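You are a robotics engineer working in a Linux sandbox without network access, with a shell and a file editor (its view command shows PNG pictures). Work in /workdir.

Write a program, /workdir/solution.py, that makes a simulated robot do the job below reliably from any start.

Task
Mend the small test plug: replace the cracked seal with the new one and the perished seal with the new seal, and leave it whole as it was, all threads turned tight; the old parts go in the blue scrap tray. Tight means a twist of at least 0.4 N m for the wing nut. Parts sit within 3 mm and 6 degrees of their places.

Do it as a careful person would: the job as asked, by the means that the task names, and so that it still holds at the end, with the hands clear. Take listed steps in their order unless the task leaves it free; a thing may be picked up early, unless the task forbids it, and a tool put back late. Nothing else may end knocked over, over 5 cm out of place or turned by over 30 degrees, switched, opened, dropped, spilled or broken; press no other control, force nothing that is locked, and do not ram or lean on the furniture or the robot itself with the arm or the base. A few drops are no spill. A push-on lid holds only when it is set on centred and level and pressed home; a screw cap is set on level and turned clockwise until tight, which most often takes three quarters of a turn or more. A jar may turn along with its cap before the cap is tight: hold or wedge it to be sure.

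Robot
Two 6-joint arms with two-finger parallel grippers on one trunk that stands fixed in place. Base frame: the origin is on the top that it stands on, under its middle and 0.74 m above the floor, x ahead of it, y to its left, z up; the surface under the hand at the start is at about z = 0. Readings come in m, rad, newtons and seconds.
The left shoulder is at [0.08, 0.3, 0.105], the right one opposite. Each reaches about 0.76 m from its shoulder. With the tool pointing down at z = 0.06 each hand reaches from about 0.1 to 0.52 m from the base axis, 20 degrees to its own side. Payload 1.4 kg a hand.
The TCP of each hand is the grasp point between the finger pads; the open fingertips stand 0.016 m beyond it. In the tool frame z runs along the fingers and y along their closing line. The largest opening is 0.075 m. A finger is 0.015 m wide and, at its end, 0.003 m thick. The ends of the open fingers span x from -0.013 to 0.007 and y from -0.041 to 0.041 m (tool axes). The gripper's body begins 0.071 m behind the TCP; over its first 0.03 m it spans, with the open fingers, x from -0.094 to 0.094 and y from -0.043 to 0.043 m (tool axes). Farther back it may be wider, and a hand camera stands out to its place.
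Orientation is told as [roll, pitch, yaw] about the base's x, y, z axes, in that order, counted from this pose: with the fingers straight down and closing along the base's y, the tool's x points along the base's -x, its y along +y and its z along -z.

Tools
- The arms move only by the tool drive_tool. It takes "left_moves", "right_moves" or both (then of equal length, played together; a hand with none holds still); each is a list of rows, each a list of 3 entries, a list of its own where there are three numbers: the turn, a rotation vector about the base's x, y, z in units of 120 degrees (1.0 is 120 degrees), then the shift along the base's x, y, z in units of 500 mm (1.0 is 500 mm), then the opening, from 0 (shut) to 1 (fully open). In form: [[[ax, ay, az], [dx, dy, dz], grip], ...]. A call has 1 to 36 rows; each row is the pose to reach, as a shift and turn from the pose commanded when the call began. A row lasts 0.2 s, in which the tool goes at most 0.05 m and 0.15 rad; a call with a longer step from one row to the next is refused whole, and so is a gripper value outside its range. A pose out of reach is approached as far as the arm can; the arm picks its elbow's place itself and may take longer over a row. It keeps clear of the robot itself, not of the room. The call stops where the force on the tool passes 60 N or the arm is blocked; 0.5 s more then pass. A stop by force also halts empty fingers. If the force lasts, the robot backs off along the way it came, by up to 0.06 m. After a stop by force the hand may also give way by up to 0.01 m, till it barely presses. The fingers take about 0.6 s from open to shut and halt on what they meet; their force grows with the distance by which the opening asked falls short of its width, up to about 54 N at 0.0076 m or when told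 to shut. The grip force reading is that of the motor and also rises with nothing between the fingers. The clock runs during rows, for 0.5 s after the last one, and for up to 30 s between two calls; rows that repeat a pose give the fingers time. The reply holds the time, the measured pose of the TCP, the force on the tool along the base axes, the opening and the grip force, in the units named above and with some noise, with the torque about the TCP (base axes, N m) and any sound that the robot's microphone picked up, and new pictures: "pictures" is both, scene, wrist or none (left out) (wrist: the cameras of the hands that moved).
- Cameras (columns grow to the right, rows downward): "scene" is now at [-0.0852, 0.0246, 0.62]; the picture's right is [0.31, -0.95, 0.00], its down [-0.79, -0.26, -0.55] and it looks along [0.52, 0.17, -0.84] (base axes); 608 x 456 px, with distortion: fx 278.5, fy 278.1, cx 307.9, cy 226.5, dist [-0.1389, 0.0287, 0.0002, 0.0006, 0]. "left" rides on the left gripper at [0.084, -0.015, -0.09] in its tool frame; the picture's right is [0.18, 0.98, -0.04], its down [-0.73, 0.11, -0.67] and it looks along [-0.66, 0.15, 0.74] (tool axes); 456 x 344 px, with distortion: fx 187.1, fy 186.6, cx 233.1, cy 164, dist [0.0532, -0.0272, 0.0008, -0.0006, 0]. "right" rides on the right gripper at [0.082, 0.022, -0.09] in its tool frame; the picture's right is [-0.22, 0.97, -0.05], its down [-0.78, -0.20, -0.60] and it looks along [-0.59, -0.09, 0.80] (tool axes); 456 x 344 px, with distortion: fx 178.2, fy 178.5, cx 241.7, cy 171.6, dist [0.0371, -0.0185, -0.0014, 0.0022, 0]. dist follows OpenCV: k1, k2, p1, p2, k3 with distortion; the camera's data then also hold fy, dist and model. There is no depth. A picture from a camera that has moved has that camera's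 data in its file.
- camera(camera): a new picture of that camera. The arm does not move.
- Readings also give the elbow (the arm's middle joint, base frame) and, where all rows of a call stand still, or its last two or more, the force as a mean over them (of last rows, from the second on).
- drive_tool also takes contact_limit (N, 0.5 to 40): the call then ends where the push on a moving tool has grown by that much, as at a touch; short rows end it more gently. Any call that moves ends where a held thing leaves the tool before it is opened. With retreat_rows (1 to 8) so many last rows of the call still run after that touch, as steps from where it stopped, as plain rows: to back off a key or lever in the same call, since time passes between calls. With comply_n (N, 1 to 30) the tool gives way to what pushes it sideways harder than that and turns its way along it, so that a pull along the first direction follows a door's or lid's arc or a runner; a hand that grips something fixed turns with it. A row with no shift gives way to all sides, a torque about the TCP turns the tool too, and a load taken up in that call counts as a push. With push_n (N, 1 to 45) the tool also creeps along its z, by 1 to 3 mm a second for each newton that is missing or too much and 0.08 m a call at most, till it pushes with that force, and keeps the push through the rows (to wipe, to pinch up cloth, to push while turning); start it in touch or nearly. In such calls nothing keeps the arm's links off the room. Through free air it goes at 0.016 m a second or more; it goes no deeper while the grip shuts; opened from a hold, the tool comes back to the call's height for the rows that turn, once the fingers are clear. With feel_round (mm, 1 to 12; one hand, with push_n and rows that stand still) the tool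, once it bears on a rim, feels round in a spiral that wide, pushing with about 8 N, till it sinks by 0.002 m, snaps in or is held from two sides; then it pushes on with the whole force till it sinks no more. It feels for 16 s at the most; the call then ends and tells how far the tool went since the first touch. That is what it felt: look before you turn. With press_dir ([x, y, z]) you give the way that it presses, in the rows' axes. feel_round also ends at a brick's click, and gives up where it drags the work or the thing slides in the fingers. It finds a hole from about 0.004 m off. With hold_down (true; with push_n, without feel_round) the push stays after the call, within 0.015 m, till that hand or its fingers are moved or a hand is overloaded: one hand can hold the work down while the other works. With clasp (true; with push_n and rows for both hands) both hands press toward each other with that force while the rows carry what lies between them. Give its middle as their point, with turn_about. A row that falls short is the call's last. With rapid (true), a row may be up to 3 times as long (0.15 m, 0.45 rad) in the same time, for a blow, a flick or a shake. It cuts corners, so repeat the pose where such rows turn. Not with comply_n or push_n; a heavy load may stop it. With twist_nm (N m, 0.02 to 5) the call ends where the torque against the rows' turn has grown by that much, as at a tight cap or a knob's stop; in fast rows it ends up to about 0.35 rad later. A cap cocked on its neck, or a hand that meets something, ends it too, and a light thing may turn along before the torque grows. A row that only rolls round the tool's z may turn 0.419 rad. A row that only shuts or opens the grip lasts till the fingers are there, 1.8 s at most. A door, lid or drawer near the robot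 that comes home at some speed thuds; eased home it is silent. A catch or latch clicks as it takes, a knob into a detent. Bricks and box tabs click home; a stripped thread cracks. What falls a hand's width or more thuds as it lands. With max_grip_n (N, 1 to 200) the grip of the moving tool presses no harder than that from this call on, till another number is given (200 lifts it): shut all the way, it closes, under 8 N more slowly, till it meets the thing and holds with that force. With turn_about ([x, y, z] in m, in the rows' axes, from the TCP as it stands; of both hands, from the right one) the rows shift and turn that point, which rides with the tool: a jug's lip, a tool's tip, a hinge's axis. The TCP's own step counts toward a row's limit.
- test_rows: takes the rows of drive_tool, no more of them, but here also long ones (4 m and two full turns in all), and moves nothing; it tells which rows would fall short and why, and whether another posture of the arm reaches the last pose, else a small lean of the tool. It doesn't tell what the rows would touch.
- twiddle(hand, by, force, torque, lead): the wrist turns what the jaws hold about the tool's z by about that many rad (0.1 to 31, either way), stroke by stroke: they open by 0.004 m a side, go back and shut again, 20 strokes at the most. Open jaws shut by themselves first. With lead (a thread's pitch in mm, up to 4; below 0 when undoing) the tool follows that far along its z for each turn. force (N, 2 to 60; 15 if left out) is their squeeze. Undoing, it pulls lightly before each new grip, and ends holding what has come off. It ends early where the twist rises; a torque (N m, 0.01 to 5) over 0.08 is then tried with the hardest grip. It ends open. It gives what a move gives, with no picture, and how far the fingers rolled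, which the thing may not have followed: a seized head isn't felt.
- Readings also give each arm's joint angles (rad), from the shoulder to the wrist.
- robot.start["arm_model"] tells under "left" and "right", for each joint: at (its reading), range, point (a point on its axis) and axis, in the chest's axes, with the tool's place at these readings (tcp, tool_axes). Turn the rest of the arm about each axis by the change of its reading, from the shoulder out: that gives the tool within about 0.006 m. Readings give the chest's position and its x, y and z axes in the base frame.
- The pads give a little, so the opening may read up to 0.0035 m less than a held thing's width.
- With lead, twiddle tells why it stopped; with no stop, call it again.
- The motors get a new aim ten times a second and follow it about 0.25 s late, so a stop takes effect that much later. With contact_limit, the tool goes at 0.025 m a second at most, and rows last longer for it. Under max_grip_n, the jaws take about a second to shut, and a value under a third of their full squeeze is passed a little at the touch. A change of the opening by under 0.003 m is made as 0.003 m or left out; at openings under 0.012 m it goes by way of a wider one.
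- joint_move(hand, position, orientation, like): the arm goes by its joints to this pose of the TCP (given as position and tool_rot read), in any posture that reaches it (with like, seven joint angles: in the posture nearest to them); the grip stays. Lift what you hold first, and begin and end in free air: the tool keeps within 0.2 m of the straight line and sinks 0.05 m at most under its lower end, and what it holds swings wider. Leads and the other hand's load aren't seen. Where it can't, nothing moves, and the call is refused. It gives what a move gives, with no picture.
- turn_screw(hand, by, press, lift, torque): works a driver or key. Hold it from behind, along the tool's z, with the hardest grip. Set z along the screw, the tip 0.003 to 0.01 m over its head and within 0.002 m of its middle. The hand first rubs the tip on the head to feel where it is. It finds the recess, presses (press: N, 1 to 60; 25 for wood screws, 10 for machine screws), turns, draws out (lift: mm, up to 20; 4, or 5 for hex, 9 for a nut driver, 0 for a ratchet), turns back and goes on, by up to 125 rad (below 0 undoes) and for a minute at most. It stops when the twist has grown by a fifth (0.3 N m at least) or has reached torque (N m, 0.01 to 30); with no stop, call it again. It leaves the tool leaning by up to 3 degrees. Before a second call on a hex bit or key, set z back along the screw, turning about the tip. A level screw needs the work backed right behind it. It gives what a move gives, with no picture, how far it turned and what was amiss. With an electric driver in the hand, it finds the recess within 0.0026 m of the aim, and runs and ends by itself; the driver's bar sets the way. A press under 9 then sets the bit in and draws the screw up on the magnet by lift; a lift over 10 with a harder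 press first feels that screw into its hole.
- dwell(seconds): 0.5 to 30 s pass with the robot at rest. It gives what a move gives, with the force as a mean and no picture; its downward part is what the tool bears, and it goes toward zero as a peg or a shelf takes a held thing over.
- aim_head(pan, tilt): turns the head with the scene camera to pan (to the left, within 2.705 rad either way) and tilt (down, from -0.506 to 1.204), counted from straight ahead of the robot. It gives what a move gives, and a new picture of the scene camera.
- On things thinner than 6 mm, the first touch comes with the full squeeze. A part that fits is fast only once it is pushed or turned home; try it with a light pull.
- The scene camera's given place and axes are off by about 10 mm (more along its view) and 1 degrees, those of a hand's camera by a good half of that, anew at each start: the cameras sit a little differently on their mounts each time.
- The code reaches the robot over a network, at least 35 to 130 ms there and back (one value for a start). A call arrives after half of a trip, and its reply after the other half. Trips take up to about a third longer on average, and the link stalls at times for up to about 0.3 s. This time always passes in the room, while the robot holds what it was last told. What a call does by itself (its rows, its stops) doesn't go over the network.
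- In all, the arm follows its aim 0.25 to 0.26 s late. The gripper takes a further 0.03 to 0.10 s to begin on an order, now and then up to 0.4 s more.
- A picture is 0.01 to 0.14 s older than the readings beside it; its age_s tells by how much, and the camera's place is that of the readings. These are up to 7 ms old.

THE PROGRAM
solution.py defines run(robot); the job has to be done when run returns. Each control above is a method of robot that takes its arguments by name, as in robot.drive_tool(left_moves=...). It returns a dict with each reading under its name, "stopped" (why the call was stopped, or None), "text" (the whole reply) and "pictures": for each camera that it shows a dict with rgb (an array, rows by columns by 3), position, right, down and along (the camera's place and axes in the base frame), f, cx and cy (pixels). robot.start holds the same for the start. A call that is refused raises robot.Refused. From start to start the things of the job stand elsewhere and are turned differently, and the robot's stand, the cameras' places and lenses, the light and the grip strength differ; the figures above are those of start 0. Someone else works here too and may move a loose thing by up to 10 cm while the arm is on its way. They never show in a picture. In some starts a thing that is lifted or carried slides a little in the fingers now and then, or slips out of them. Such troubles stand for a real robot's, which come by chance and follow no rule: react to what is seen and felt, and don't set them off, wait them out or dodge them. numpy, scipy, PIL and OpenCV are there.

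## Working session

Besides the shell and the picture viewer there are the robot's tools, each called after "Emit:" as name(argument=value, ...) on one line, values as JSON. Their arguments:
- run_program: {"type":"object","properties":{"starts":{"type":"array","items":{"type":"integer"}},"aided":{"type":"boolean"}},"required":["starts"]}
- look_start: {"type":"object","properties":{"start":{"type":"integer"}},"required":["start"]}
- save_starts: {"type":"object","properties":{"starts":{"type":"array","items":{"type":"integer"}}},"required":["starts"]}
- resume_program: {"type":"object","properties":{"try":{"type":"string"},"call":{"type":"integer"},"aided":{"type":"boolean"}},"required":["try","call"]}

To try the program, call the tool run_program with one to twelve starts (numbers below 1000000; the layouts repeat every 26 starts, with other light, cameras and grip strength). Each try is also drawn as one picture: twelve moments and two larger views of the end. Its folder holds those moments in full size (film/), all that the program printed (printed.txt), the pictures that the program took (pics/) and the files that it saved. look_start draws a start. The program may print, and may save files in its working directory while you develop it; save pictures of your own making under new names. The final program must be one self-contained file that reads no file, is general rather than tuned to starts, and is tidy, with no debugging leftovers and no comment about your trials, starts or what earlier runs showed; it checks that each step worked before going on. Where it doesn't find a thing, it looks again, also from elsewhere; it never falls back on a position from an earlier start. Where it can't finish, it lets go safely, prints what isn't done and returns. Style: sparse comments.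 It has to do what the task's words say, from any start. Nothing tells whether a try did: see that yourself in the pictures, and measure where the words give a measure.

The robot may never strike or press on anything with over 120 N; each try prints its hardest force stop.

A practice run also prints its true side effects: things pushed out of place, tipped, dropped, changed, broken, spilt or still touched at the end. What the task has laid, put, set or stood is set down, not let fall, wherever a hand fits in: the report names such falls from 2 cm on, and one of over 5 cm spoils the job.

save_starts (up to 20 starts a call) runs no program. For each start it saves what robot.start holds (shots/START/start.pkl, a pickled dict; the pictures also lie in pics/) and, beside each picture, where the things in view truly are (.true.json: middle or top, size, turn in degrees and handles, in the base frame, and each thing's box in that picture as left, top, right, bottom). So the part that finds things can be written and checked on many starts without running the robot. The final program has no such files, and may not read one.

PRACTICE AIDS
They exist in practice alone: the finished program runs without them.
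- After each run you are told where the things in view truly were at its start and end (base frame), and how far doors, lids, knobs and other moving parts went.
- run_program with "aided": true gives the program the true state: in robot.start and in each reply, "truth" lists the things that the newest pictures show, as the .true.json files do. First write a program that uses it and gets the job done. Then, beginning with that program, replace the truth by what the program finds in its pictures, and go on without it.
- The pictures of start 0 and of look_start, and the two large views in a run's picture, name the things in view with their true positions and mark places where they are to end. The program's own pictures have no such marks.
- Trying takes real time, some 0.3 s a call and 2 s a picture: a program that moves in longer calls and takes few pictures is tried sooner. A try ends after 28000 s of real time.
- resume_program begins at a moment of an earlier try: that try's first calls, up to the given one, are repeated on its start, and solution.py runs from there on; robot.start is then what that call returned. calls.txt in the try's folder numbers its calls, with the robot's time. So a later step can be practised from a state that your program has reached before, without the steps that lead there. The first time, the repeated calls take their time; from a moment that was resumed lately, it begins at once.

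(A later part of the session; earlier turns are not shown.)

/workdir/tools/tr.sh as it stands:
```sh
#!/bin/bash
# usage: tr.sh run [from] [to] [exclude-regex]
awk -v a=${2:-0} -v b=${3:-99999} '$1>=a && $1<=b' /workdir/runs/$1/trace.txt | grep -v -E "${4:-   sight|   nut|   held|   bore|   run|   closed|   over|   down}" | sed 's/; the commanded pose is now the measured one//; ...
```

```bash
cd /workdir && cat src/hands.py
```

```text
from scene import *
from arm import *


ANY_SLIDE = np.array([0.0015, 0.0005, 0.0015, 0.0, 0.04, 0.04])     # steps in which a held part is sought


class Part:
    """A part of the plug; its seat is the height of its foot on the plug."""

    SIZES = {"nut": (0.015, 0.032), "plate": (0.0248, 0.01), "spacer": (0.0238, 0.01),
             "old seal": (0.025, 0.01245), "new seal": (0.025, 0.01245)}

    def __init__(self, name, kind, seat, scale, fitted=True):
        self.name, self.kind, self.seat, self.fitted = name, kind, seat * scale, fitted
        self.radius, self.height = np.array(self.SIZES[kind]) * scale
        self.soft, self.hole = kind.endswith("seal"), 0.0097 * scale
        self.chamfer = (0.002 if self.soft else 0.0005) * scale
        self.grip = 2 * self.radius - (0.005 if self.soft else 0.0095)      # never so narrow as to seize the stem
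        self.pose = None        # where it was last seen lying loose
        self.laid, self.blocked = True, []

    @property
    def toppled(self):
        return self.pose.R[2, 2] < 0.5

    @property
    def opening(self):
        return SPAN if self.toppled else 2 * self.radius + 0.018


class Hands:
    """Finds, picks up, carries and sets down the loose parts."""

    TILTS = (0.0, 0.15, 0.3, 0.45, 0.57, -0.2, -0.4, -0.57)
    # Balls (x, y, z, radius) that cover the hand behind its fingertips.
    BODY = np.array([[-0.05, 0, -0.105, 0.043], [-0.01, 0, -0.105, 0.043], [0.085, 0, -0.1, 0.03], [0, 0, -0.19, 0.05]]
                    + [[x, y, -0.087, 0.021] for x in (-0.078, 0.078) for y in (-0.027, 0.027)]
                    + [[x, side * y, z, r] for side in (-1, 1)
                       for x, y, z, r in ((-0.005, 0.042, -0.018, 0.01), (-0.015, 0.048, -0.045, 0.017),
                                          (-0.04, 0.04, -0.08, 0.025))])

    def __init__(self, robot):
        self.rig = Rig(robot)
        self.arms = [Arm(self.rig, name) for name in ("left", "right")]
        self.homes = {arm: arm.azimuth(arm.pose.p) for arm in self.arms}
        self.bench, self.parts, self.empty_places = Bench(), [], []
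        self.scale, self.plug_top, self.scene_shift = 1.0, 0.155, np.zeros(3)
        self.arm = self.held = self.in_hand = self.looked_in_hand = None

    # Moving about

    def clearance(self, poses, gap, ignore=None, arm=None):
        """Distance of the hand from known things, and from places that are only better avoided."""
        tips = [[0.0, side * (gap / 2 + 0.002), 0.011, 0.005] for side in (-1, 1)]
        load = [[*p, 0.012] for p in self.in_hand(circle(0.017, 0.01, 6))] if self.held else []
        balls = np.vstack([tips + load, self.BODY])
        points, r = np.array([pose(balls[:, :3]) for pose in poses]), balls[:, 3]
        z, bench = points[..., 2], self.bench

        def outside(distance, top):
            return np.where((distance > 0) & (z > top), np.hypot(distance, z - top), np.maximum(distance, z - top)) - r

        def column(centre, radius, top):
            return outside(np.linalg.norm(points[..., :2] - centre[:2], axis=2) - radius, top)

        hard = [column(bench.plug, 0.03, self.plug_top), outside(np.abs(bench.from_tray(points)), 0.032),
                np.where(r > 0.02, 5 * (z - r), 1.0)]
        hard += [column(part.pose.p, 0.028, part.pose.p[2] + part.height) for part in self.parts
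                 if part.pose and not part.fitted and part not in (ignore, self.held)]
        hard += [np.linalg.norm(points - other.pose(-0.1 * UP), axis=2) - r - 0.1
                 for other in self.arms if other not in (self.arm, arm)]
        tall = bench.at(bench.from_tall, points) - r + 0.3 * z - 0.005
        soft = [column(bench.plug, 0.07, 0.008), np.maximum(tall, 0.15 * tall - 0.01)]
        return np.min(hard, (0, 2)), np.min(soft, (0, 2))

    def travel(self, goal):
        """Swings the hand to a pose by the lowest way that keeps clear of things."""
        arm = self.arm
        start, goal = arm.pose, arm.leaned(goal)
        if goal is None:
            raise Slipped("a place is out of reach")
        ways = [[goal]]
        low = max(start.p[2], goal.p[2])
        for z in [low] + [z for z in (0.11, 0.17, 0.205) if z > low + 0.005]:
            ways.append([arm.leaned(raised(pose, z - pose.p[2])) for pose in (start, goal)] + [goal])
        middle = (arm.azimuth(start.p) + arm.azimuth(goal.p)) / 2
        ways += [[ways[1][0], arm.leaned(grasp(arm.polar(0.22, middle, low), middle, 0.0)), ways[1][1], goal]]
        options = []
        for way in ways:
            if None in way:
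                continue
            corners = [arm.q] + [arm.solve(pose) for pose in way]
            angles = np.vstack([np.linspace(a, b, int(np.abs((b - a) / [0.08, 0.1, 0.1, 0.12, 0.12, 0.12]).max()) + 2)[1:]
                                for a, b in zip(corners, corners[1:])])
            hard, soft = self.clearance([arm.survey.tool(q) for q in angles], arm.gap)
            cost = len(angles) + (np.maximum(0.025 - hard, 0) ** 2 / 3e-5 + np.maximum(0.02 - soft, 0) ** 2 / 1e-4).sum()
            options.append((cost + 1000 * (hard < 0.002).sum(), angles))
        options.sort(key=lambda option: option[0])
        allowed = (angles for cost, angles in options if cost < options[0][0] + 300 and not arm.objection(angles))
        arm.swing(next(allowed, options[0][1]))

    def home(self, arm):
        return arm.leaned(grasp(arm.polar(0.19, self.homes[arm], 0.18), self.homes[arm], 0.0))

    def rest(self):
        if self.arm:
            self.travel(self.home(self.arm))

    def use(self, arm):
        if arm is not self.arm:
            self.rest()
            self.arm = arm
        if not arm.survey.settled:
            self.survey()

    def look(self):
        """A view past whatever the hand holds."""
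        load = self.in_hand(np.vstack([circle(0.031, z) for z in (-0.002, self.held.height + 0.002)])) if self.held else None
        return self.arm.look(load=load)

    def look_from(self, point, roll=0.0, tilt=0.0):
        self.travel(grasp(point, self.arm.azimuth(point) + roll, tilt))
        return self.look()

    def scene(self, pan=0.1):
        view = View(self.rig.call("aim_head", pan=pan, tilt=1.0)["pictures"]["scene"])
        view.hidden = robot_mask(view, [arm.links() for arm in self.arms])
        view.pose.p += self.scene_shift
        return view

    def survey(self, target=None):
        """Calibrates the arm from views of bare wood, then from views round a target, which it returns."""
        arm, bench = self.arm, self.bench
        bare = cv2.blur(bench.wood.astype(np.float32), (41, 41)) + np.minimum(bench.from_tall - 0.1, 0) * 5
        bare -= 3 * np.abs(arm.radius(bench.GRID) - 0.27) + 0.5 * np.abs(bench.GRID[..., 1] - 0.7 * arm.chain.foot[1])
        bare[bench.near(bench.plug, 0.18) | (bench.GRID[..., 0] < 0.15) | (arm.radius(bench.GRID) < 0.23)] = -9
        spot = bench.GRID.reshape(-1, 3)[bare.argmax()]
        for z in (0.18, 0.125, 0.065):
            self.look_from(spot + UP * z)
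        centre, z = (spot, 0.15) if target is None else (target, 0.18)
        radius, azimuth = arm.radius(centre), arm.azimuth(centre)
        views = [self.look_from(arm.polar(max(radius - back, 0.19), azimuth, z), roll)
                 for back, roll in ((0.06, 0.0), (0.02, 0.8), (0.01, 1.5), (0.01, 0.0), (0.02, -0.8), (0.01, -1.5))]
        arm.survey.settle()
        for other in self.arms:
            if other is not arm and other.survey.settled:
                arm.survey.align_to(other.survey)
        dbg("survey", arm.name, spot, arm.survey.x * np.r_[[1e3] * 3, [57.3] * 9, 1e3, 57.3, 57.3], [v.agreed for v in arm.survey.views], len(arm.survey.tips))
        return views

    # Finding

    def sight(self, view, part, half):
        """The likeliest pose of a loose part in a view, and the doubt about it."""
        near = self.bench.floor(part.pose.p if part.pose else np.array([0.3, 0.0]))
        if part.kind == "nut":
            places = [p for p in red_things(view, 0.015) if norm(p - near) < 1.4 * half]
            found = [(*fit_loose_nut(view, self.bench.floor(p), self.scale), "nut")
                     for p in sorted(places, key=lambda p: norm(p - near))[:4]]
        else:
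            rings = Rings(view)
            found = [(pose, score, rings.kind(pose, part))
                     for pose, score in rings.search(near, half, part, 8 if half < 0.2 else 20)]
        on_plug = view.outline(self.bench.plug * [1, 1, 0] + np.vstack([circle(0.02, 0.02), circle(0.02, 0.105 * self.scale)]))
        best = None, np.inf
        for pose, score, kind in found:
            taken = any(o is not part and o.pose and not o.fitted and norm((o.pose.p - pose.p)[:2]) < 0.035
                        for o in self.parts)
            if min(arm.radius(pose.p) for arm in self.arms) > 0.7:
                continue
            if score < 0.42 or taken or sample(on_plug, view.pixels(pose.p[None] + UP * 0.01))[0] > 0.5:
                continue
            wood = sample(wood_mask(view) | view.hidden, view.pixels(pose(circle(0.045)))).mean()
            doubt = 1.5 * max(0.6 - score, 0) + 0.3 * max(0.5 - wood, 0) + 0.13 * (kind != part.kind)
            doubt += 0.3 * (self.bench.at(self.bench.from_tall, pose.p) < -0.03)
            doubt += 0.2 * (abs(self.bench.from_tray(pose.p)) < 0.015 and score < 0.62)
            doubt += 0.15 * sum(norm(pose.p - place) < 0.025 for place in self.empty_places)
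            if part.pose:
                moved = norm((pose.p - near)[:2])
                doubt += moved - 0.25 * (moved < 0.006)
            dbg("   sight", part.name, pose.p * 1e3, score, kind, float(wood), float(doubt))
            if doubt < best[1]:
                best = pose, doubt
        return best

    def outlooks(self, near=None):
        """Views from more and more places."""
        if near is not None and self.arm.radius(near) < 0.5:
            for roll in (0.0, 1.2, -1.2):
                radius = np.clip(self.arm.radius(near), 0.22, 0.42)
                yield self.look_from(self.arm.polar(radius, self.arm.azimuth(near), 0.175), roll)
        self.rest()
        yield self.scene()
        for arm in sorted(self.arms, key=lambda arm: arm is not self.arm)[:1 if self.held else 2]:
            for radius, turn in ((0.24, 0.0), (0.24, 0.9), (0.38, 0.9), (0.4, 0.45), (0.4, 0.0), (0.35, -0.45)):
                point = arm.polar(radius, -turn * np.sign(arm.chain.foot[1]), 0.175)
                if self.bench.at(self.bench.from_tall, point) > 0.04:
                    self.use(arm)
                    yield self.look_from(point)
        self.rest()
        yield self.scene(0.6)
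        yield self.scene(-0.5)

    def search(self, part):
        best = None, 0.5
        for view in self.outlooks(part.pose.p if part.pose else None):
            best = min(best, self.sight(view, part, 0.5), key=lambda sighting: sighting[1])
            if best[1] < 0.24:
                break
        if best[0] is None:
            raise Trouble(f"the {part.name} can't be found")
        part.pose = best[0]

    # Gripping

    def plan_grip(self, arm, part, tilts):
        """The best way for an arm to grip a loose part: its cost, the tool's pose and its tilt."""
        foot, azimuth, R = part.pose.p, arm.azimuth(part.pose.p), part.pose.R
        ways = [(tilt, roll) for tilt in tilts for roll in np.arange(-2.0, 2.01, 0.4)]
        if part.toppled:
            foot, roll = self.bench.floor(part.pose(UP * 0.023)), np.arctan2(R[1, 2], R[0, 2]) - azimuth
            ways = [way for tilt in (0.55, 0.3, 0.0, -0.2) for way in ((-tilt, wrap(roll)), (tilt, wrap(roll + np.pi)))]
        elif part.kind == "nut":
            roll = wrap(np.arctan2(R[1, 0], R[0, 0]) - azimuth, np.pi)
            ways = [(tilt, roll - turn) for tilt in tilts for turn in (0.0, np.pi * np.sign(roll))]
        options = []
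        for tilt, roll in ways:
            pose = grasp(foot + UP * (0.0015 + tip_depth(tilt)), azimuth + roll, tilt)
            hard, soft = np.min(self.clearance([pose, raised(pose, 0.04)], part.opening, part, arm), 1)
            askew = np.arccos(min(-pose.R[:, 2] @ R[:, 2], 1.0))
            cost = 0.15 * abs(roll) + 0.5 * askew + 40 * max(0.02 - hard, 0) + 20 * max(0.02 - soft, 0)
            cost += 3 * sum(norm(pose.minus(other) * [20, 20, 20, 1, 1, 1]) < 0.25 for other in part.blocked)
            options.append((cost + 2 * (hard < 0.003), pose, tilt))
        for cost, pose, tilt in sorted(options, key=lambda option: option[0]) if arm.radius(foot) < 0.66 else []:
            if arm.beyond(raised(pose, 0.025)) <= 0 and arm.admits(pose, arm is not self.arm):
                return cost + 3 * max(arm.radius(foot) - 0.45, 0), pose, tilt
        return np.inf, None, None

    def close_on(self, part, pose):
        """Grips the part that lies at a pose between the fingers."""
        arm = self.arm
        arm.grip(part.grip, 20.0 if part.soft else 30.0)
        view = arm.look(free=False)
        in_hand = view.tool.inv() @ pose
        if part.kind != "nut":
            in_hand = view.tool.inv() @ Pose(rz(heading(view.tool)), pose.p)
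        elif in_hand.R[1, 1] < 0:
            in_hand = in_hand @ Pose(rz(np.pi))
        in_hand.p[1] = 0.0
        self.held, self.in_hand, part.laid, part.blocked = part, in_hand, False, []
        self.looked_in_hand = self.see_held(view, in_hand, ANY_SLIDE)[0]
        dbg("   closed", part.name, arm.gap * 1e3, arm.read("finger_force"), in_hand.p * 1e3, self.looked_in_hand.p * 1e3)
        self.check_held(view)

    def see_held(self, view, guess, steps, sinks=(0,)):
        """The pose of the held part in the tool's frame, and its fit."""
        part = self.held
        starts = [view.tool @ guess @ Pose(p=-UP * z) for z in np.unique(np.array(sinks) * steps[2])]
        if part.kind == "nut":
            fits = [fit_nut([view], view.tool @ guess, self.scale, steps)]
        else:
            rings, squash = Rings(view), max(2 * part.radius - view.gap, 0.0) * part.soft
            fits = [rings.fit(start, part, np.r_[steps[:5], 0], squash) for start in starts]
        pose, score = max(fits, key=lambda fit: fit[1])
        return view.tool.inv() @ pose, score

    def check_held(self, view=None):
        """Follows any slide of the held part, by the simplest account that fits, and returns it."""
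        part, view = self.held, view or self.arm.look()
        fits = [self.see_held(view, self.looked_in_hand, ANY_SLIDE * free, (-2, 0, 2, 4))
                for free in (0, np.r_[UP, 0, 0, 0], 1)]
        seen, score = fits[int(np.argmax(np.array([fit[1] for fit in fits]) - [0.0, 0.05, 0.105]))]
        dbg("   held", part.name, np.array([fit[1] for fit in fits]), seen.minus(self.looked_in_hand) * np.repeat([1e3, 57.3], 3), view.gap * 1e3, self.arm.read("finger_force"))
        felt = self.arm.read("finger_force") > 1.0 and (part.soft or abs(view.gap - 2 * part.radius) < 0.005)
        if not felt and (score < 0.42 or not part.soft):
            self.held, part.pose = None, Pose(p=view.tool(HOLD) * [1, 1, 0])
            raise Slipped(f"the {part.name} isn't in the hand")
        slide = seen @ self.looked_in_hand.inv() if score > 0.36 else Pose()
        self.in_hand, self.looked_in_hand = slide @ self.in_hand, slide @ self.looked_in_hand
        if norm(slide(HOLD) - HOLD) > 1e-6: dbg("   SLID", part.name, (slide(HOLD) - HOLD) * 1e3, logr(slide.R) * 57.3)  # dbg
        return slide

    def holding_at(self, foot, roll=0.0):
        """The tool's pose that holds the part level, with its foot at a point."""
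        return Pose(rz(self.arm.azimuth(foot) + roll), foot) @ self.in_hand.inv()

    def laying_at(self, foot, roll):
        """The same for a place where the hand may have to lean; None if it is out of reach."""
        level = self.holding_at(foot, roll)
        pose = self.arm.leaned(level, 0.45)
        if pose is None:
            return None
        return self.arm.leaned(raised(pose, self.held.radius * norm(pose.minus(level)[3:])))

    def rise(self, height):
        self.arm.move(self.arm.leaned(raised(self.arm.pose, height)) or self.arm.pose, 0.01)

    def let_go(self, pose):
        part = self.held
        for beyond in (-0.0018, 0.0014) if part.soft else ():       # rubber is eased, lest it jump
            self.arm.grip(2 * part.radius + beyond, 20.0)
        self.arm.grip(2 * part.radius + 0.01)
        self.held, part.pose, part.laid = None, pose, True

    def pick_up(self, part, arm, tilts):
        """Lifts a loose part, with this arm and one of these tilts if it can; tells whether it could."""
        if part.pose is None:
            self.search(part)
        for _ in range(12):
            holder, (cost, pose, tilt) = arm, self.plan_grip(arm, part, tilts)
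            if cost > 1.2:
                for other in self.arms:
                    plan = self.plan_grip(other, part, self.TILTS)
                    if plan[0] + 0.3 < cost:
                        holder, (cost, pose, tilt) = other, plan
            if pose is None:
                raise Trouble(f"the {part.name} is out of reach")
            dbg("pick", part.name, holder.name, part.pose.p * 1e3, cost, tilt, wrap(heading(pose) - holder.azimuth(pose.p)))
            if holder is not self.arm:
                self.use(holder)
                continue
            holder.grip(part.opening)
            self.travel(raised(pose, 0.045))
            seen, doubt = self.sight(holder.look(), part, 0.14)
            if doubt > 0.24:
                self.empty_places.append(part.pose.p)
                self.search(part)
                continue
            shift, part.pose, before = seen.p - part.pose.p, seen, part.pose
            turn = wrap(logr(seen.R @ before.R.T)[2], np.pi) * (part.kind == "nut")
            if norm(shift) > 0.012 or abs(turn) > 0.12:
                continue
            pose = grasp(pose(HOLD) + shift, heading(pose) + turn, tilt)
            holder.move(raised(pose, 0.022))
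            if holder.move(pose, 0.008, within=0.001)[2] < -0.005:
                self.rise(0.045)
                break
            seen, doubt = self.sight(holder.look(free=False), part, 0.02)
            if not seen or norm(seen.p - part.pose.p) > 0.005 + 0.005 * part.toppled:
                self.rise(0.045)
            elif part.toppled:
                self.stand_up(part, tilt)
            else:
                self.close_on(part, seen)
                self.rise(0.04)
                self.check_held()
                on_wood = min(norm((seen.p - self.bench.plug)[:2]) - 0.08, self.bench.from_tray(seen.p)) > 0
                return holder is arm and tilt in tilts and on_wood
        part.blocked.append(pose)
        raise Slipped(f"the {part.name} can't be gripped")

    def stand_up(self, nut, tilt):
        """Takes a toppled nut by its wing tips and tips it onto its foot, or lays it where that can be done."""
        arm = self.arm
        in_hand = arm.pose.inv() @ nut.pose
        side, corners = np.sign(in_hand.R[0, 2]), in_hand(np.vstack(NUT) * self.scale)
        stands = np.arccos(nut.pose.R[2, 2]) - side * tilt - 0.85 < 0.76

        def landing(spot, roll, lean):
            pose = grasp(spot, arm.azimuth(spot) + roll, lean)
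            pose = raised(pose, 0.001 - pose(corners)[:, 2].min())
            hard, soft = self.clearance([pose], SPAN, nut)
            return pose if hard[0] > 0.015 and soft[0] > 0 and arm.admits(pose) else None

        for spot in self.free_spots(arm):
            for roll in (0.0, 1.5, -1.5, 0.8, -0.8, 1.9, -1.9):
                pose = landing(spot, roll, -0.85 * side if stands else tilt)
                if pose and (stands or landing(spot, roll, 0.6 * side)):
                    arm.grip(0.045 * self.scale, 20.0)
                    self.rise(0.05)
                    nut.pose = Pose(p=spot) if stands else pose @ in_hand
                    self.travel(raised(pose, 0.045))
                    arm.move(pose, 0.006, within=0.0015)
                    arm.grip(SPAN)
                    self.rise(0.04)
                    return
        raise Trouble("there is no room to stand the wing nut up")

    def free_spots(self, taker):
        """Bare places where the working arm can leave a part for the taker, the best first."""
        bench = self.bench
        grid, cost = bench.GRID, 60 * np.maximum(0.055 - bench.room, 0) + 15 * np.maximum(0.1 - bench.from_tall, 0)
        away = np.linalg.norm(grid[..., :2] - bench.plug[:2], axis=2)
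        cost += 2 * away + 60 * np.maximum(0.135 - away, 0) + 60 * np.maximum(0.075 - bench.from_tray(grid), 0)
        cost += 30 * np.maximum(0.14 - grid[..., 0], 0)
        for arm in {self.arm, taker}:
            cost += 30 * np.maximum(0.215 - arm.radius(grid), 0) + 15 * np.maximum(arm.radius(grid) - 0.38, 0)
        for part in self.parts:
            if part.pose and not part.fitted and part is not self.held:
                cost += 80 * np.maximum(0.09 - np.linalg.norm(grid[..., :2] - part.pose.p[:2], axis=2), 0)
        for _ in range(12):
            spot = grid.reshape(-1, 3)[cost.argmin()]
            dbg("   spot", spot * 1e3, float(cost.min()))
            cost[bench.near(spot, 0.025)] = np.inf
            yield spot

    def lower(self, foot, roll):
        """Lowers the held part onto a level place under it and lets go, unless something is in the way."""
        self.check_held()
        pose = self.laying_at(foot, roll)
        if pose is None or self.arm.move(pose, 0.006, within=0.0012)[2] < -0.006:
            self.rise(0.03)
            return False
        self.let_go(Pose(rz(self.arm.azimuth(foot) + roll), foot))
        self.rise(0.045)
        return True

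    def set_down(self, taker):
        arm, part = self.arm, self.held
        for spot in self.free_spots(taker):
            for roll in (0.0, 0.8, -0.8):
                pose = self.holding_at(spot, roll)
                if arm.admits(pose):
                    self.travel(raised(pose, 0.035))
                    if not self.lower(spot, roll):
                        break
                    seen, doubt = self.sight(arm.look(), part, 0.05)
                    if doubt > 0.24:
                        raise Slipped(f"the {part.name} isn't where it was set down")
                    part.pose = seen
                    return
        raise Trouble(f"there is no room for the {part.name}")
```

```bash
cd /workdir && head -c 29000 src/job.py
```

```text
from hands import *


PITCH = 0.002
LOOSE = 0.1125          # a nut whose foot is higher than this may be off its thread
TIGHT = 0.7             # N m
PRESS = 0.006           # aiming this much too low keeps a loose nut down on the stem


class Repair(Hands):
    def __init__(self, robot):
        super().__init__(robot)
        self.main = self.nut = self.tilt = self.rolls = self.thread_end = None

    def on_axis(self, z):
        return np.r_[self.bench.plug[:2], z]

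    @property
    def azimuth(self):
        return self.main.azimuth(self.bench.plug)

    @property
    def roll(self):
        return wrap(heading(self.main.pose) - self.azimuth)

    # Taking stock

    def find_plug(self):
        for arm in self.arms:
            if norm(arm.pose.p - self.home(arm).p) > 0.07:
                above = arm.polar(max(arm.radius(arm.pose.p) - 0.04, 0.2), self.homes[arm], 0.18)
                arm.move(arm.leaned(grasp(above, self.homes[arm], 0.0)), 0.03)
                arm.move(self.home(arm), 0.03)
        for pan in (0.1, 0.5, -0.3, 0.9, -0.7):
            view = self.scene(pan)
            self.bench.plug = spot_plug(view)
            if self.bench.plug is not None:
                self.bench.note_tray(view)
                self.bench.note_wood(view)
                self.bench.note_tall(view)
                return view
        raise Trouble("the test plug can't be found")

    def measure_stem(self, views):
        rough = self.bench.plug
        places = [min(found, key=lambda p: norm(p - rough)) for found in (red_things(v, STEM) for v in views) if found]
        if len(places) < 3:
            return None
        guess = Pose(p=np.r_[np.median(places, 0)[:2], 0.105])
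        nut, fit = fit_nut(views, guess, 1.0, [0.008, 0.008, 0.005, 0, 0, 0.1], HALF_TURN)
        best = None, 3.0
        for z in np.arange(0.9, 1.11, 0.04) * STEM:
            bores = [find_bore(view, np.r_[nut.p[:2], z], 0.005)[0] for view in views]
            top, misses = meet([(view.pose.p, bore - view.pose.p) for view, bore in zip(views, bores)])
            agreement = (1 / (1 + (misses / 0.0007) ** 2)).sum() * (norm((top - nut.p)[:2]) < 0.004)
            if fit > 0.1 and agreement > best[1]:
                best = top, agreement
        dbg("stem", best, nut.p * 1e3, fit)
        return best[0]

    def take_stock(self):
        overview, bench = self.find_plug(), self.bench
        self.arm = self.main = min(self.arms, key=lambda arm: arm.radius(bench.plug))
        top = self.measure_stem(self.survey(bench.plug))
        if top is None:
            top = self.measure_stem(self.survey(bench.plug))
        if top is None:
            raise Trouble("the plug's stem can't be made out")
        self.scene_shift = top - overview.on_level(overview.pixels(bench.plug), top[2])
        overview.pose.p += self.scene_shift
        self.bench = bench = Bench()
        bench.plug, self.scale = top, top[2] / STEM
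        bench.note_tray(*self.main.survey.views[::-1], overview)
        for view in self.main.survey.views:
            bench.note_wood(view)
        bench.note_tall(overview)

        stack = (("cracked seal", "old seal", 0.06), ("yellow spacer", "spacer", 0.0724),
                 ("perished seal", "old seal", 0.0824), ("pressure plate", "plate", 0.0949), ("wing nut", "nut", 0.1049))
        self.parts = [Part(*row, self.scale) for row in stack]
        self.nut = self.parts[-1]
        for name, seat in (("lower new seal", 0.06), ("upper new seal", 0.0824)):
            part = Part(name, "new seal", seat, self.scale, fitted=False)
            for view in [overview] + self.main.survey.views[-6:]:
                pose, doubt = self.sight(view, part, 0.5)
                if doubt < 0.12:
                    part.pose = pose
                    break
            else:
                self.search(part)
            self.parts.append(part)
        if bench.tray is None:
            self.find_tray()

        self.use(self.main)
        above = self.on_axis(top[2] + 0.019)
        self.tilt = next((t for t in np.arange(0, 0.6, 0.04) if self.main.beyond(grasp(above, self.azimuth, t)) <= 0), None)
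        if self.tilt is None:
            raise Trouble("the plug is out of reach")
        self.rolls = [next(roll for roll in side * np.arange(2.1, -1, -0.05)
                           if self.main.leaned(grasp(self.on_axis(top[2]), self.azimuth + roll + side * 0.04, 0.0), 0.4))
                      for side in (-1, 1)]
        dbg("stock", self.main.name, self.scale, self.tilt, self.rolls, bench.tray.p * 1e3)

    def find_tray(self):
        if not any(self.bench.note_tray(view) for view in self.outlooks(self.bench.tray and self.bench.tray.p)):
            raise Trouble("the scrap tray can't be found")

    def follow_stem(self, view):
        """The plug has play in its socket, so its stem is sighted afresh."""
        top, contrast = find_bore(view, self.bench.plug, 0.004)
        dbg("   bore", (top - self.bench.plug) * 1e3, contrast)
        if contrast > 0.2 and norm(top - self.bench.plug) < 0.0035:
            self.bench.plug = self.bench.plug + 0.6 * (top - self.bench.plug)
        return contrast > 0.12

    def ring_on_stem(self, part):
        """Looks for a ring on top of the stack, at its seat or above; its pose, or None."""
        self.use(self.main)
        top = self.bench.plug[2]
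        self.main.grip(SPAN)
        view = self.look_from(self.on_axis(top + 0.018), 0.0, self.tilt)
        sighted = self.follow_stem(view)
        shaft = np.vstack([circle(0.0085 * self.scale, z) for z in (part.seat + part.height + 0.004, top)])
        rings = Rings(view, view.outline(self.on_axis(0.0) + shaft))
        fits = [rings.fit(Pose(p=self.on_axis(z)), part, [0.0006, 0.0006, 0, 0, 0, 0])
                for z in np.r_[part.seat, part.seat - 0.0112 * self.scale, np.arange(part.seat + 0.005, top, 0.004)]]
        scores = [score - 30 * max(norm((pose.p - self.bench.plug)[:2]) - 0.002, 0) for pose, score in fits]
        scores[0] += 0.02
        best = int(np.argmax(scores))
        dbg("   on stem", part.name, np.array(scores[:4]), best, rings.kind(fits[best][0], part), (fits[best][0].p - self.bench.plug)[:2] * 1e3)
        if scores[best] < 0.35 and not sighted:
            raise Trouble("the plug no longer stands in its socket")
        return fits[best][0] if best != 1 and scores[best] > 0.4 else None

    # The nut

    def nut_grip(self, z, roll):
        pose = self.main.leaned(grasp(self.on_axis(z + 0.0035 + tip_depth(self.tilt)), self.azimuth + roll, self.tilt))
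        if pose is None:
            raise Slipped("the nut is out of reach")
        return pose

    def see_nut(self, z):
        """Corrects the reckoned height of the nut; also gives the roll of the hand that matches its wings."""
        view = self.main.look()
        pose, fit = fit_nut([view], Pose(p=self.on_axis(z)), self.scale, [0, 0, 0.003, 0, 0, 0.1], HALF_TURN)
        pose, fit = fit_nut([view], pose, self.scale, [0.0005, 0.0005, 0, 0, 0, 0.03])
        dbg("   nut", (pose.p - self.on_axis(self.nut.seat)) * 1e3, wrap(logr(pose.R)[2] - self.azimuth, np.pi) * 57.3, fit, truth("wing nut"))
        if fit < 0.1:
            raise Slipped("the wing nut isn't on the stem")
        z = np.clip(z, pose.p[2], pose.p[2] + 0.003)
        return np.clip(z, self.nut.seat, self.bench.plug[2] - 0.002), wrap(logr(pose.R)[2] - self.azimuth, np.pi)

    def reach_round_nut(self):
        """Brings the open fingers down beside the nut, where they can pass round its wings."""
        self.use(self.main)
        self.main.grip(SPAN)
        self.plug_top = self.bench.plug[2] + self.nut.height - 0.004
        self.travel(grasp(self.on_axis(self.plug_top + 0.012), self.azimuth, self.tilt))
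        self.main.move(self.nut_grip(self.plug_top - 0.003, 0.0), within=0.0015)
        z, _ = self.see_nut(self.nut.seat)
        self.main.move(self.nut_grip(z, 0.0), 0.008, within=0.001)
        return self.see_nut(z)

    def sweep(self, z, roll, lead=0.0, step=0.13, **options):
        """Rolls the hand round the stem."""
        start = self.roll
        turns = np.linspace(0, roll - start, int(abs(roll - start) / step) + 2)[1:]
        poses = [self.nut_grip(z + lead * turn / (2 * np.pi), start + turn) for turn in turns]
        return self.main.follow(poses, **options)

    def take_hub(self, z, wings, way, force):
        """Grips the nut's hub with as much of the wrist's travel left as can be, for a turn that way."""
        low, high = self.rolls
        roll = low - 0.2 + (wings - low + 0.2) % np.pi if way > 0 else high + 0.2 - (high + 0.2 - wings) % np.pi
        roll = np.clip(roll, low, high)
        if self.sweep(z, roll):
            raise Slipped("the hand can't pass round the nut")
        self.main.move(self.nut_grip(z, roll), within=0.001)
        self.main.grip(self.nut.grip, force)
        if abs(self.main.gap - 2 * self.nut.radius) > 0.004:
            raise Slipped("the fingers missed the nut's hub")
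        return roll

    def release_nut(self, z):
        self.main.grip(SPAN)
        self.main.move(self.nut_grip(z, self.roll), within=0.0015)
        return self.see_nut(z)

    def press(self, z):
        return PRESS if z > (LOOSE - 0.001) * self.scale else 0.001

    def on_thread(self, z):
        """Pulls lightly at the gripped nut, and lowers it again if it stays down or the plug comes along."""
        arm = self.main
        before = arm.look(free=False)
        lift = 0.015 - arm.move(arm.leaned(raised(arm.pose, 0.015)), 0.004)[2]
        dbg("   lifted", z * 1e3, lift * 1e3, truth("wing nut"), truth("test plug body"))
        stack = self.on_axis(0.0) + np.vstack([circle(0.027, 0.065), circle(0.027, 0.105)]) * self.scale
        if lift > 0.005 and left_behind(before, arm.look(free=False), stack):
            return False
        arm.move(self.nut_grip(z - PRESS, self.roll), 0.004)
        return True

    def unscrew(self):
        """Runs the nut off its thread and keeps hold of it."""
        arm, lead, top = self.main, PITCH * self.scale, self.bench.plug[2]
        z, wings = self.reach_round_nut()
        reckoned, stiff = z, True
        for _ in range(30):
            start = self.take_hub(z, wings, 1, 200.0 if stiff or z < self.nut.seat + 0.001 else 22.0)
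            stiff = self.sweep(z - self.press(z), np.pi / 2, lead)
            rise = lead * (self.roll - start) / (2 * np.pi)
            z, reckoned = min(z + rise, top - 0.002), reckoned + rise
            dbg("   run", z * 1e3, reckoned * 1e3, truth("wing nut"))
            in_hand = arm.pose.inv() @ Pose(rz(heading(arm.pose) + wings - start), self.on_axis(z))
            if not stiff and max(z, reckoned) > LOOSE * self.scale and not self.on_thread(z):
                self.thread_end = z
                self.close_on(self.nut, arm.pose @ in_hand)
                return
            z, wings = self.release_nut(z)
        raise Trouble("the wing nut doesn't come off")

    def screw_down(self):
        """Runs the nut down until it bears, then twists it tight; tells whether it is."""
        arm, lead = self.main, PITCH * self.scale
        z, wings = self.reach_round_nut()
        bears, heights = False, []
        for _ in range(30):
            start = self.take_hub(z, wings, -1, 200.0 if bears else 22.0)
            if bears:
                tight = self.sweep(z - 0.001, max(start - 0.85, self.rolls[0]), step=0.025, twist_nm=TIGHT)
                dbg("   tighten", start, wrap(heading(arm.pose) - self.azimuth), tight, arm.read("torque"))
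                before, (z, wings) = wings, self.release_nut(z)
                if tight and "torque" in tight and abs(wrap(wings - before, np.pi)) < 0.06:
                    return True
                bears = bool(tight)
                continue
            stop = self.sweep(z - self.press(z), -np.pi / 2, lead, twist_nm=0.25)
            dbg("   run", start, wrap(heading(arm.pose) - self.azimuth), stop, arm.read("torque"))
            z, wings = self.release_nut(max(z - 0.5 * lead, self.nut.seat))
            bears = bool(stop) and z < self.nut.seat + 0.003
            heights.append(z)
            if len(heights) > 5 and z > max(heights[-6] - 0.002, self.nut.seat + 0.003):
                break
        return False

    # Taking apart and putting together

    def lift_off(self, part, tilt=0.0):
        """Draws the topmost part off the stem."""
        arm, top = self.main, self.bench.plug[2]
        if part is self.nut:
            self.unscrew()
        else:
            self.loosen_ring(part, max(tilt, self.tilt))
        roll = heading(arm.pose @ self.in_hand) - self.azimuth
        arm.move(arm.leaned(self.holding_at(self.on_axis(top + 0.009), roll)), 0.006, within=0.0015)
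        self.check_held()
        part.fitted, self.plug_top = False, top

    def loosen_ring(self, part, tilt):
        """Grips a ring and makes sure that the plug stays in its socket as the ring rises."""
        arm = self.main
        pose = self.ring_on_stem(part) or Pose(p=self.on_axis(part.seat))
        grip = grasp(pose.p + UP * (0.0018 + tip_depth(tilt)), self.azimuth, tilt)
        if tilt > self.tilt:
            arm.move(raised(grip, 0.03))
        arm.move(grip, within=0.0008)
        self.close_on(part, pose)
        lift = 0.011 - arm.move(raised(grip, 0.011), 0.003)[2]
        view = arm.look(free=False)
        stayed, risen = (find_bore(view, self.bench.plug + UP * rise, 0.002)[1] for rise in (0.0, lift))
        dbg("   follows", part.name, lift * 1e3, stayed, risen)
        if lift < 0.003 or risen > stayed + 0.08:
            arm.move(raised(grip, -PRESS), 0.003)
            self.let_go(None)
            raise Slipped(f"the {part.name} sticks to the plug")

    def lay_aside(self, part):
        if part.fitted:
            self.lift_off(part)
            self.set_down(self.main)
        return True

    def scrap(self, part):
        bench = self.bench
        arm = min(self.arms, key=lambda arm: max(arm.radius(bench.tray.p), 0.4) - 0.03 * (arm is self.main))
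        tilt = float(np.clip(3 * (arm.radius(bench.tray.p) - 0.45), 0, 0.42))
        if part in self.scrapped() and (part.laid or part.blocked or self.plan_grip(arm, part, self.TILTS)[0] > 2):
            return True
        if part.fitted:
            self.lift_off(part, tilt * (arm is self.main))
        else:
            self.pick_up(part, arm, [tilt])
        if self.arm is not arm:
            self.set_down(arm)
            return False
        for _ in range(4):
            self.look_into_tray()
            place = self.place_in_tray()
            if place is None:
                continue
            self.travel(raised(self.laying_at(*place), 0.045))
            view = self.look()
            if sample(wood_mask(view), view.pixels(place[0] + circle(0.036, 0.02))).mean() < 0.15 and self.lower(*place):
                if part not in self.look_into_tray():
                    raise Slipped(f"the {part.name} isn't seen in the tray")
                return True
        self.set_down(self.main)
        return False

    def scrapped(self):
        return [part for part in self.parts if part.kind == "old seal" and not part.fitted
                and part is not self.held and self.bench.from_tray(part.pose.p) < 0]

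    def look_into_tray(self):
        """Sights the tray afresh; returns the old seals that are seen in it."""
        arm, bench = self.arm, self.bench
        scrapped = self.scrapped()
        for _ in range(3):
            before = bench.tray.p
            view = self.look_from(arm.polar(np.clip(arm.radius(before) - 0.04, 0.2, 0.5), arm.azimuth(before), 0.15))
            if not bench.note_tray(view):
                self.find_tray()
                self.use(arm)
            if norm(bench.tray.p - before) < 0.03:
                break
            for part in scrapped:
                part.pose = Pose(p=part.pose.p + bench.tray.p - before)
        rings = seals_in_tray(view, bench.tray, bench.tray_size, self.parts[0])
        dbg("   in tray", bench.tray.p * 1e3, bench.tray_size * 1e3, [p.p * 1e3 for p in rings], truth("blue scrap tray"))
        if rings and len(scrapped) == 2 and norm((scrapped[0].pose.p - scrapped[1].pose.p)[:2]) < 0.01:
            return scrapped     # the upper one of a pile hides the other
        seen = []
        while rings and len(seen) < len(scrapped):
            part, pose = min(((part, pose) for part in scrapped if part not in seen for pose in rings),
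                             key=lambda pair: norm(pair[0].pose.p - pair[1].p))
            part.pose = pose
            rings.remove(pose)
            seen.append(part)
        return seen

    def place_in_tray(self):
        """A free place in the tray and a roll of the hand that keeps the fingers off its walls."""
        arm, bench = self.arm, self.bench
        spots = bench.tray(box(np.linspace(-0.044, 0.044, 9), np.linspace(-0.02, 0.02, 5), (TRAY_FLOOR + 0.0015,)))
        piles = [part.pose.p + UP * (part.height + 0.002) for part in self.scrapped()]
        options = []
        for foot in list(spots) + piles:
            for roll in (0.0, 0.7, -0.7, 1.4, -1.4):
                pose = self.laying_at(foot, roll)
                if pose is None:
                    continue
                under = next((part for part in self.scrapped() if foot[2] > part.height), None)
                hard = self.clearance([pose, raised(pose, 0.02)], 2 * self.held.radius + 0.01, under)[0].min()
                lean = np.arccos(min((pose @ self.in_hand).R[2, 2], 1.0))
                cost = 0.1 * abs(roll) + 100 * max(0.012 - hard, 0) + 3 * (hard < -0.002) + 2 * lean + 150 * foot[2]
                cost += 10 * max(0.2 - arm.radius(foot), 0) + 30 * max(0.032 - abs(bench.tray.inv()(foot)[0]), 0)
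                options.append((cost, foot, roll, pose))
        for cost, foot, roll, pose in sorted(options, key=lambda option: option[0])[:60]:
            if arm.admits(pose):
                dbg("   tray", bench.tray.inv()(foot) * 1e3, roll, cost, np.arccos(min((pose @ self.in_hand).R[2, 2], 1.0)))
                return foot, roll
        return None

    def put_on(self, part):
        arm, top = self.main, self.bench.plug[2]
        if part.fitted:
            return True
        if not self.held and not self.pick_up(part, arm, [self.tilt]):
            self.set_down(arm)
            return False
        self.travel(self.holding_at(self.on_axis(top + 0.012)))
        view = arm.look()
        self.check_held(view)
        offset = arm.pose.p - view.tool.p

        def held_at(z):
            pose = arm.leaned(self.holding_at(self.on_axis(z) + offset), 0.15)
            if pose is None:
                raise Slipped(f"the {part.name} hangs askew")
            return pose

        arm.move(held_at(top + 0.003), 0.004, within=0.0006)
        left = arm.move(held_at(max(self.thread_end, top - 0.008) if part is self.nut else top - 0.012), 0.003)
        slide = self.check_held()
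        dbg("   entered", left * 1e3, slide.p * 1e3, truth(part.name), truth("test plug body"))
        if left[2] < -0.007 or (slide(HOLD) - HOLD)[2] < -0.004 or norm(logr(slide.R)) > 0.2:
            raise Slipped(f"the {part.name} caught on the stem")
        if part is not self.nut:
            arm.move(held_at(part.seat), 0.008, within=0.0015)
        elif not self.start_thread():
            self.leave_plug()
            return False
        self.let_go(Pose(p=self.on_axis(0.0)))
        part.fitted = True
        self.leave_plug()
        if part is not self.nut and not self.seat(part):
            raise Slipped(f"the {part.name} isn't on its seat")
        return True

    def start_thread(self):
        """Presses the held nut on the stem and turns it; tells whether the thread has taken it."""
        z = self.thread_end - PRESS
        self.main.move(self.nut_grip(z, self.roll), 0.004)
        self.sweep(z, max(self.rolls[0], -2.0), twist_nm=0.3)
        if self.on_thread(self.thread_end):
            return True
        self.thread_end -= 0.002
        return False

    def seat(self, part):
        """Tells whether a ring lies on its seat, after pushing down whatever may hang on the stem."""
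        arm = self.main
        for push in (True, True, False):
            pose = self.ring_on_stem(part)
            if pose and pose.p[2] < part.seat + 0.003:
                return True
            if push:
                arm.grip(0.03 * self.scale)
                arm.move(grasp(self.bench.plug + UP * 0.018, self.azimuth, self.tilt), within=0.001)
                level = part.seat + part.height + tip_depth(self.tilt) - 0.004
                arm.follow([grasp(self.on_axis(level), self.azimuth, self.tilt)], pace=0.005, contact_limit=20.0)
                self.leave_plug()
        return False

    def tighten(self, nut):
        if not nut.fitted and not self.put_on(nut):
            return False
        tight = self.screw_down()
        self.leave_plug()
        if not tight:
            self.lay_aside(nut)
        return tight

    def leave_plug(self):
        """Draws the hand straight up if it is round the plug."""
        hold = self.arm.pose(HOLD)
        if norm((hold - self.bench.plug)[:2]) < 0.03:
            if not self.held:
                self.arm.grip(SPAN)
            nut_on = self.nut.fitted and not self.held
            self.plug_top = self.bench.plug[2] + (self.nut.height - 0.004) * nut_on
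            self.rise(max(self.plug_top + 0.018 - hold[2], 0.0))

    def recover(self, part):
        """After a failed step: frees the hand and finds out where the part now is."""
        self.leave_plug()
        if self.held:
            self.check_held()
            part.fitted = False
            self.set_down(self.arm)
            return
        self.rise(max(0.06 - self.arm.pose.p[2], 0.0))
        if part is self.nut:
            try:
                self.reach_round_nut()
                part.fitted = True
            except Slipped:
                part.fitted = False
            self.leave_plug()
        else:
            part.fitted = self.seat(part)
        if not part.fitted:
            self.search(part)

    def insist(self, step, part):
        failure = None
        for _ in range(10):
            try:
                if failure:
                    self.recover(part)
                    failure = None
                if step(part):
                    return
            except Slipped as error:
                dbg("SLIPPED", error, truth(part.name))
                failure = error
        raise Trouble(str(failure or f"the {part.name} won't go where it belongs"))

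    def steps(self):
        cracked, spacer, perished, plate, nut, lower, upper = self.parts
        return ([(self.scrap if part.soft else self.lay_aside, part) for part in (nut, plate, perished, spacer, cracked)]
                + [(self.put_on, part) for part in (lower, spacer, upper, plate, nut)] + [(self.tighten, nut)])

    def stand_clear(self):
        if self.arm is None:
            return
        try:
            if self.nut:
                self.leave_plug()
            if self.held:
                self.set_down(self.arm)
            self.rest()
        except Trouble as error:
            print(f"The hand could not be drawn back: {error}.")


def run(robot):
    robot = Rec(robot)  # dbg
    repair, left = Repair(robot), None
    robot.job = repair  # dbg
    try:
        repair.take_stock()
        left = repair.steps()
        for step, part in list(left):
            dbg("STEP", step.__name__, part.name)
            try:
                repair.insist(step, part)
                left.remove((step, part))
            except Trouble as error:
                if step != repair.scrap or part.fitted or repair.held:
                    raise
                print(f"Going on, though {error}.")
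    except (Trouble, robot.Refused) as error:
        print(f"Stopped: {error}.")
    repair.stand_clear()
    if left == []:
        print("The plug is mended and tight, and the old seals are in the scrap tray.")
    else:
        undone = [f"{step.__name__.replace('_', ' ')} the {part.name}" for step, part in left or []]
        print(f"Not done: {', '.join(undone) or 'the whole repair'}.")
```

```bash
cd /workdir && tail -c +29001 src/job.py; cat src/scene.py
```

```text
from sight import *


class Bench:
    """A map of the bench: where wood was seen, where tall things stand, and the tray."""

    CELL = 0.004
    GRID = square(np.array([0.2, 0.0, 0.0]), 0.7, CELL)[:, 100:]

    def __init__(self):
        self.wood = np.zeros(self.GRID.shape[:2], bool)
        self.room = np.zeros(self.wood.shape, np.float32)
        self.from_tall = np.ones(self.wood.shape, np.float32)
        self.plug = self.tray = None
        self.tray_size = np.array([0.163, 0.118])

    def at(self, layer, points):
        cells = np.round((np.asarray(points) - self.GRID[0, 0]) / self.CELL).astype(int)
        return layer[np.clip(cells[..., 1], 0, layer.shape[0] - 1), np.clip(cells[..., 0], 0, layer.shape[1] - 1)]

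    def depth(self, mask):
        return cv2.distanceTransform(mask.astype(np.uint8), cv2.DIST_L2, 5) * self.CELL

    def plan(self, view, mask, z=0.0):
        return sample(mask, view.pixels(self.GRID + UP * z)) > 0.5

    def near(self, point, distance):
        return np.linalg.norm(self.GRID[..., :2] - point[:2], axis=2) < distance

    def note_wood(self, view):
        wood = self.plan(view, wood_mask(view)) & self.near(view.pose.p, 1.6 * view.pose.p[2])
        self.wood |= cv2.morphologyEx(wood.astype(np.uint8), cv2.MORPH_CLOSE, disc(2)) > 0
        self.room = self.depth(self.wood)

    def note_tall(self, view):
        """Large patches that are neither wood, plug nor tray count as tall."""
        seen, tray = self.plan(view, ~view.hidden), self.from_tray(self.GRID) < 0.03
        other = seen & ~self.plan(view, cv2.dilate(wood_mask(view), disc(2))) & ~tray
        seen = (self.depth(seen) > 0.015) | (~seen & (self.wood | tray))
        behind = view.on_level(view.pixels(self.plug), 0.0)
        other &= ~self.near(self.plug, 0.085) & ~self.near(behind, 0.04)
        other = other[tuple(ndimage.distance_transform_edt(~seen, return_distances=False, return_indices=True))]
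        other = cv2.morphologyEx(other.astype(np.uint8), cv2.MORPH_CLOSE, disc(2))
        tall = (cv2.dilate(cv2.erode(other, disc(13)), disc(20)) & other) > 0
        self.from_tall = self.depth(~tall) - self.depth(tall)

    def note_tray(self, *views):
        """Keeps the tray's place from the view that shows most of it; tells whether any does."""
        fits = [fit for fit in (fit_tray(view, self.plug, self.tray_size) for view in views) if fit]
        if fits:
            self.tray, size, share = max(fits, key=lambda fit: fit[2])
            if share > 0.85:
                self.tray_size = (self.tray_size + size) / 2
        return bool(fits)

    def floor(self, point):
        """The point straight under a place, on the bench, in the tray or on the plug's base plate."""
        raised_floor = self.from_tray(np.r_[point[:2], 0.0]) < 0 or norm(point[:2] - self.plug[:2]) < 0.06
        return np.r_[point[:2], TRAY_FLOOR * raised_floor]

    def from_tray(self, points):
        """Distance from the tray's wall, below zero inside it."""
        if self.tray is None:
            return np.ones(points.shape[:-1])
        beyond = np.abs(self.tray.inv()(points)[..., :2]) - self.tray_size / 2
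        return np.linalg.norm(np.maximum(beyond, 0), axis=-1) + np.minimum(beyond.max(-1), 0)


def robot_mask(view, arms):
    """Where the mast and the arms are in a picture of the scene camera."""
    ball = np.vstack([circle(1.0, n=8), circle(0.7, 0.7, 8), circle(0.7, -0.7, 8)])
    limbs = [(np.zeros(3), np.array([-0.1, 0.0, 0.45]), 0.04)]
    for links in arms:
        limbs += [(a, b, 0.05 + 0.06 * a[2]) for a, b in zip(links[:-2], links[1:-1])]
        limbs.append((links[-2], (links[-2] + 2 * links[-1]) / 3, 0.07))
    return np.any([view.outline(np.vstack([a + r * ball, b + r * ball])) for a, b, r in limbs], 0)
```

```bash
cd /workdir && ls runs | tail -12; W=300 bash tools/tr.sh 023_start49 30 75 "   sight"; echo ------; W=300 bash tools/tr.sh 023_start49 505 545 "   sight"
```

```text
022_start22
022_start24
022_start25
022_start8
023_start44
023_start46
023_start48
023_start49
023_start50
023_start51
023_start54
023_start60
43 survey right [ 0.32 -0.25 0. ] [-3.45 2.17 5.75 -0.21 -0.02 0.27 0. 1.03 0.05 -0.95 -0.21 0.67 4.36 -0.25 -1.46] [0, 216, 318, 189, 109, 156, 245, 303, 266] 2
43 stem (array([ 0.32, -0.02, 0.13]), 5.730243905781352) [316.38 -16.18 113.44] 0.741
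43 stock right 1.066 0.16 [-2.1, 2.0500000000000003] [232.95 231.72 0. ]
43 STEP lay_aside wing nut
50 nut [ 0.06 -0.24 -0.38] 48.696 0.82 [([0.315, -0.018, 0.124], -83.0, 0)]
56 nut [ 0.07 -0.06 -0.38] 48.338 0.805 [([0.315, -0.018, 0.124], -83.0, 0)]
56 SLIPPED the nut is out of reach [([0.315, -0.018, 0.124], -83.0, 0)]
67 nut [ 0.07 -0.06 -0.38] 48.338 0.826 [([0.315, -0.018, 0.124], -83.0, 0)]
72 nut [-0. 0.03 -0.19] 48.338 0.781 [([0.315, -0.018, 0.124], -83.0, 0)]
------
506 held cracked seal [0.52 0.52 0.52] [ 0. -0. 0. 0. 0. 0.] 48.5 4.9
506 spot [116. 0. 0.] 1.123
511 held cracked seal [0.52 0.52 0.53] [ 0. 0. 0. -0. 0. -0.] 48.5 5.5
520 >> test_rows left hand would fall short: row 1, 2, 3 (row 1: the arm would meet the other arm; short by 0.174 m and 0.716 rad; no clear posture reaches the last pose from here)
520 pick cracked seal left [116.25 1. 0. ] 0.06 0.0 -0.4
523 pick cracked seal left [116.25 1. 0. ] 0.06 0.0 -0.4
530 >> drive_tool left hand out of reach, approached as far as the arm can: row 2 (row 2: the arm would meet the robot's body; short by 0.008 m and 0.0 rad)
530 SLIPPED out of reach [([0.114, 0.0, 0.001], None, None)]
538 bore [ 0. -0. 0.] 1.271
538 on stem cracked seal [0.42 0.55 0.36 0.31] 1 plate [-0.22 -0.3 ]
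```

```bash
cd /workdir && W=400 bash tools/tr.sh 023_start50 350 385 "   sight"; echo ------; W=400 bash tools/tr.sh 023_start54 440 480 "   sight"
```

```text
359 in tray [459.7 390.29 0. ] [160. 111.25] [array([435.45, 367.54, 4.5 ]), array([482.7 , 414.04, 4.5 ])] [([0.466, 0.39, 0.014], -134.0, 0)]
359 STEP put_on lower new seal
360 pick lower new seal left [144.5 184.5 0. ] 0.801 0.0 -0.8
370 >> drive_tool left hand out of reach, approached as far as the arm can: row 1 (row 1: the arm would meet the robot's body; short by 0.003 m and 0.0 rad)
370 SLIPPED out of reach [([0.14, 0.182, 0.005], None, None), ([0.192, 0.057, 0.005], None, None)]
376 bore [-0. 0.4 0. ] 0.842
376 on stem lower new seal [0.43 0.53 0.37 0.31] 1 plate [-0.98 -0.3 ]
------
445 held yellow spacer [0.63 0.63 0.64] [ 0. -0. -0. -0. -0. 0.] 44.2 26.7
445 entered [-0.5 -0.3 -2.1] [ 0. -0. 0.] [([0.384, 0.118, 0.109], -93.0, 0)] [([0.383, 0.119, 0.07], -129.0, 0)]
455 bore [ 0. -0.4 0. ] 0.864
455 on stem yellow spacer [0.6 0.51 0.48 0.33] 0 old seal [-1.88 0. ]
455 STEP put_on upper new seal
456 pick upper new seal left [142.75 155.5 0. ] 0.02 0.04 -0.0
463 >> drive_tool left hand out of reach, approached as far as the arm can: row 2 (row 2: the arm would meet the robot's body; short by 0.006 m and 0.0 rad)
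463 SLIPPED out of reach [([0.384, 0.118, 0.06], None, None), ([0.142, 0.155, 0.003], None, None)]
469 bore [-0.4 -0. 0. ] 1.036
469 on stem upper new seal [0.36 0.55 0.35 0.3 ] 1 old seal [-2.62 0.23]
480 bore [0.8 0.4 0. ] 0.758
480 on stem upper new seal [0.33 0.54 0.33 0.31] 1 old seal [-2.55 0.52]
```

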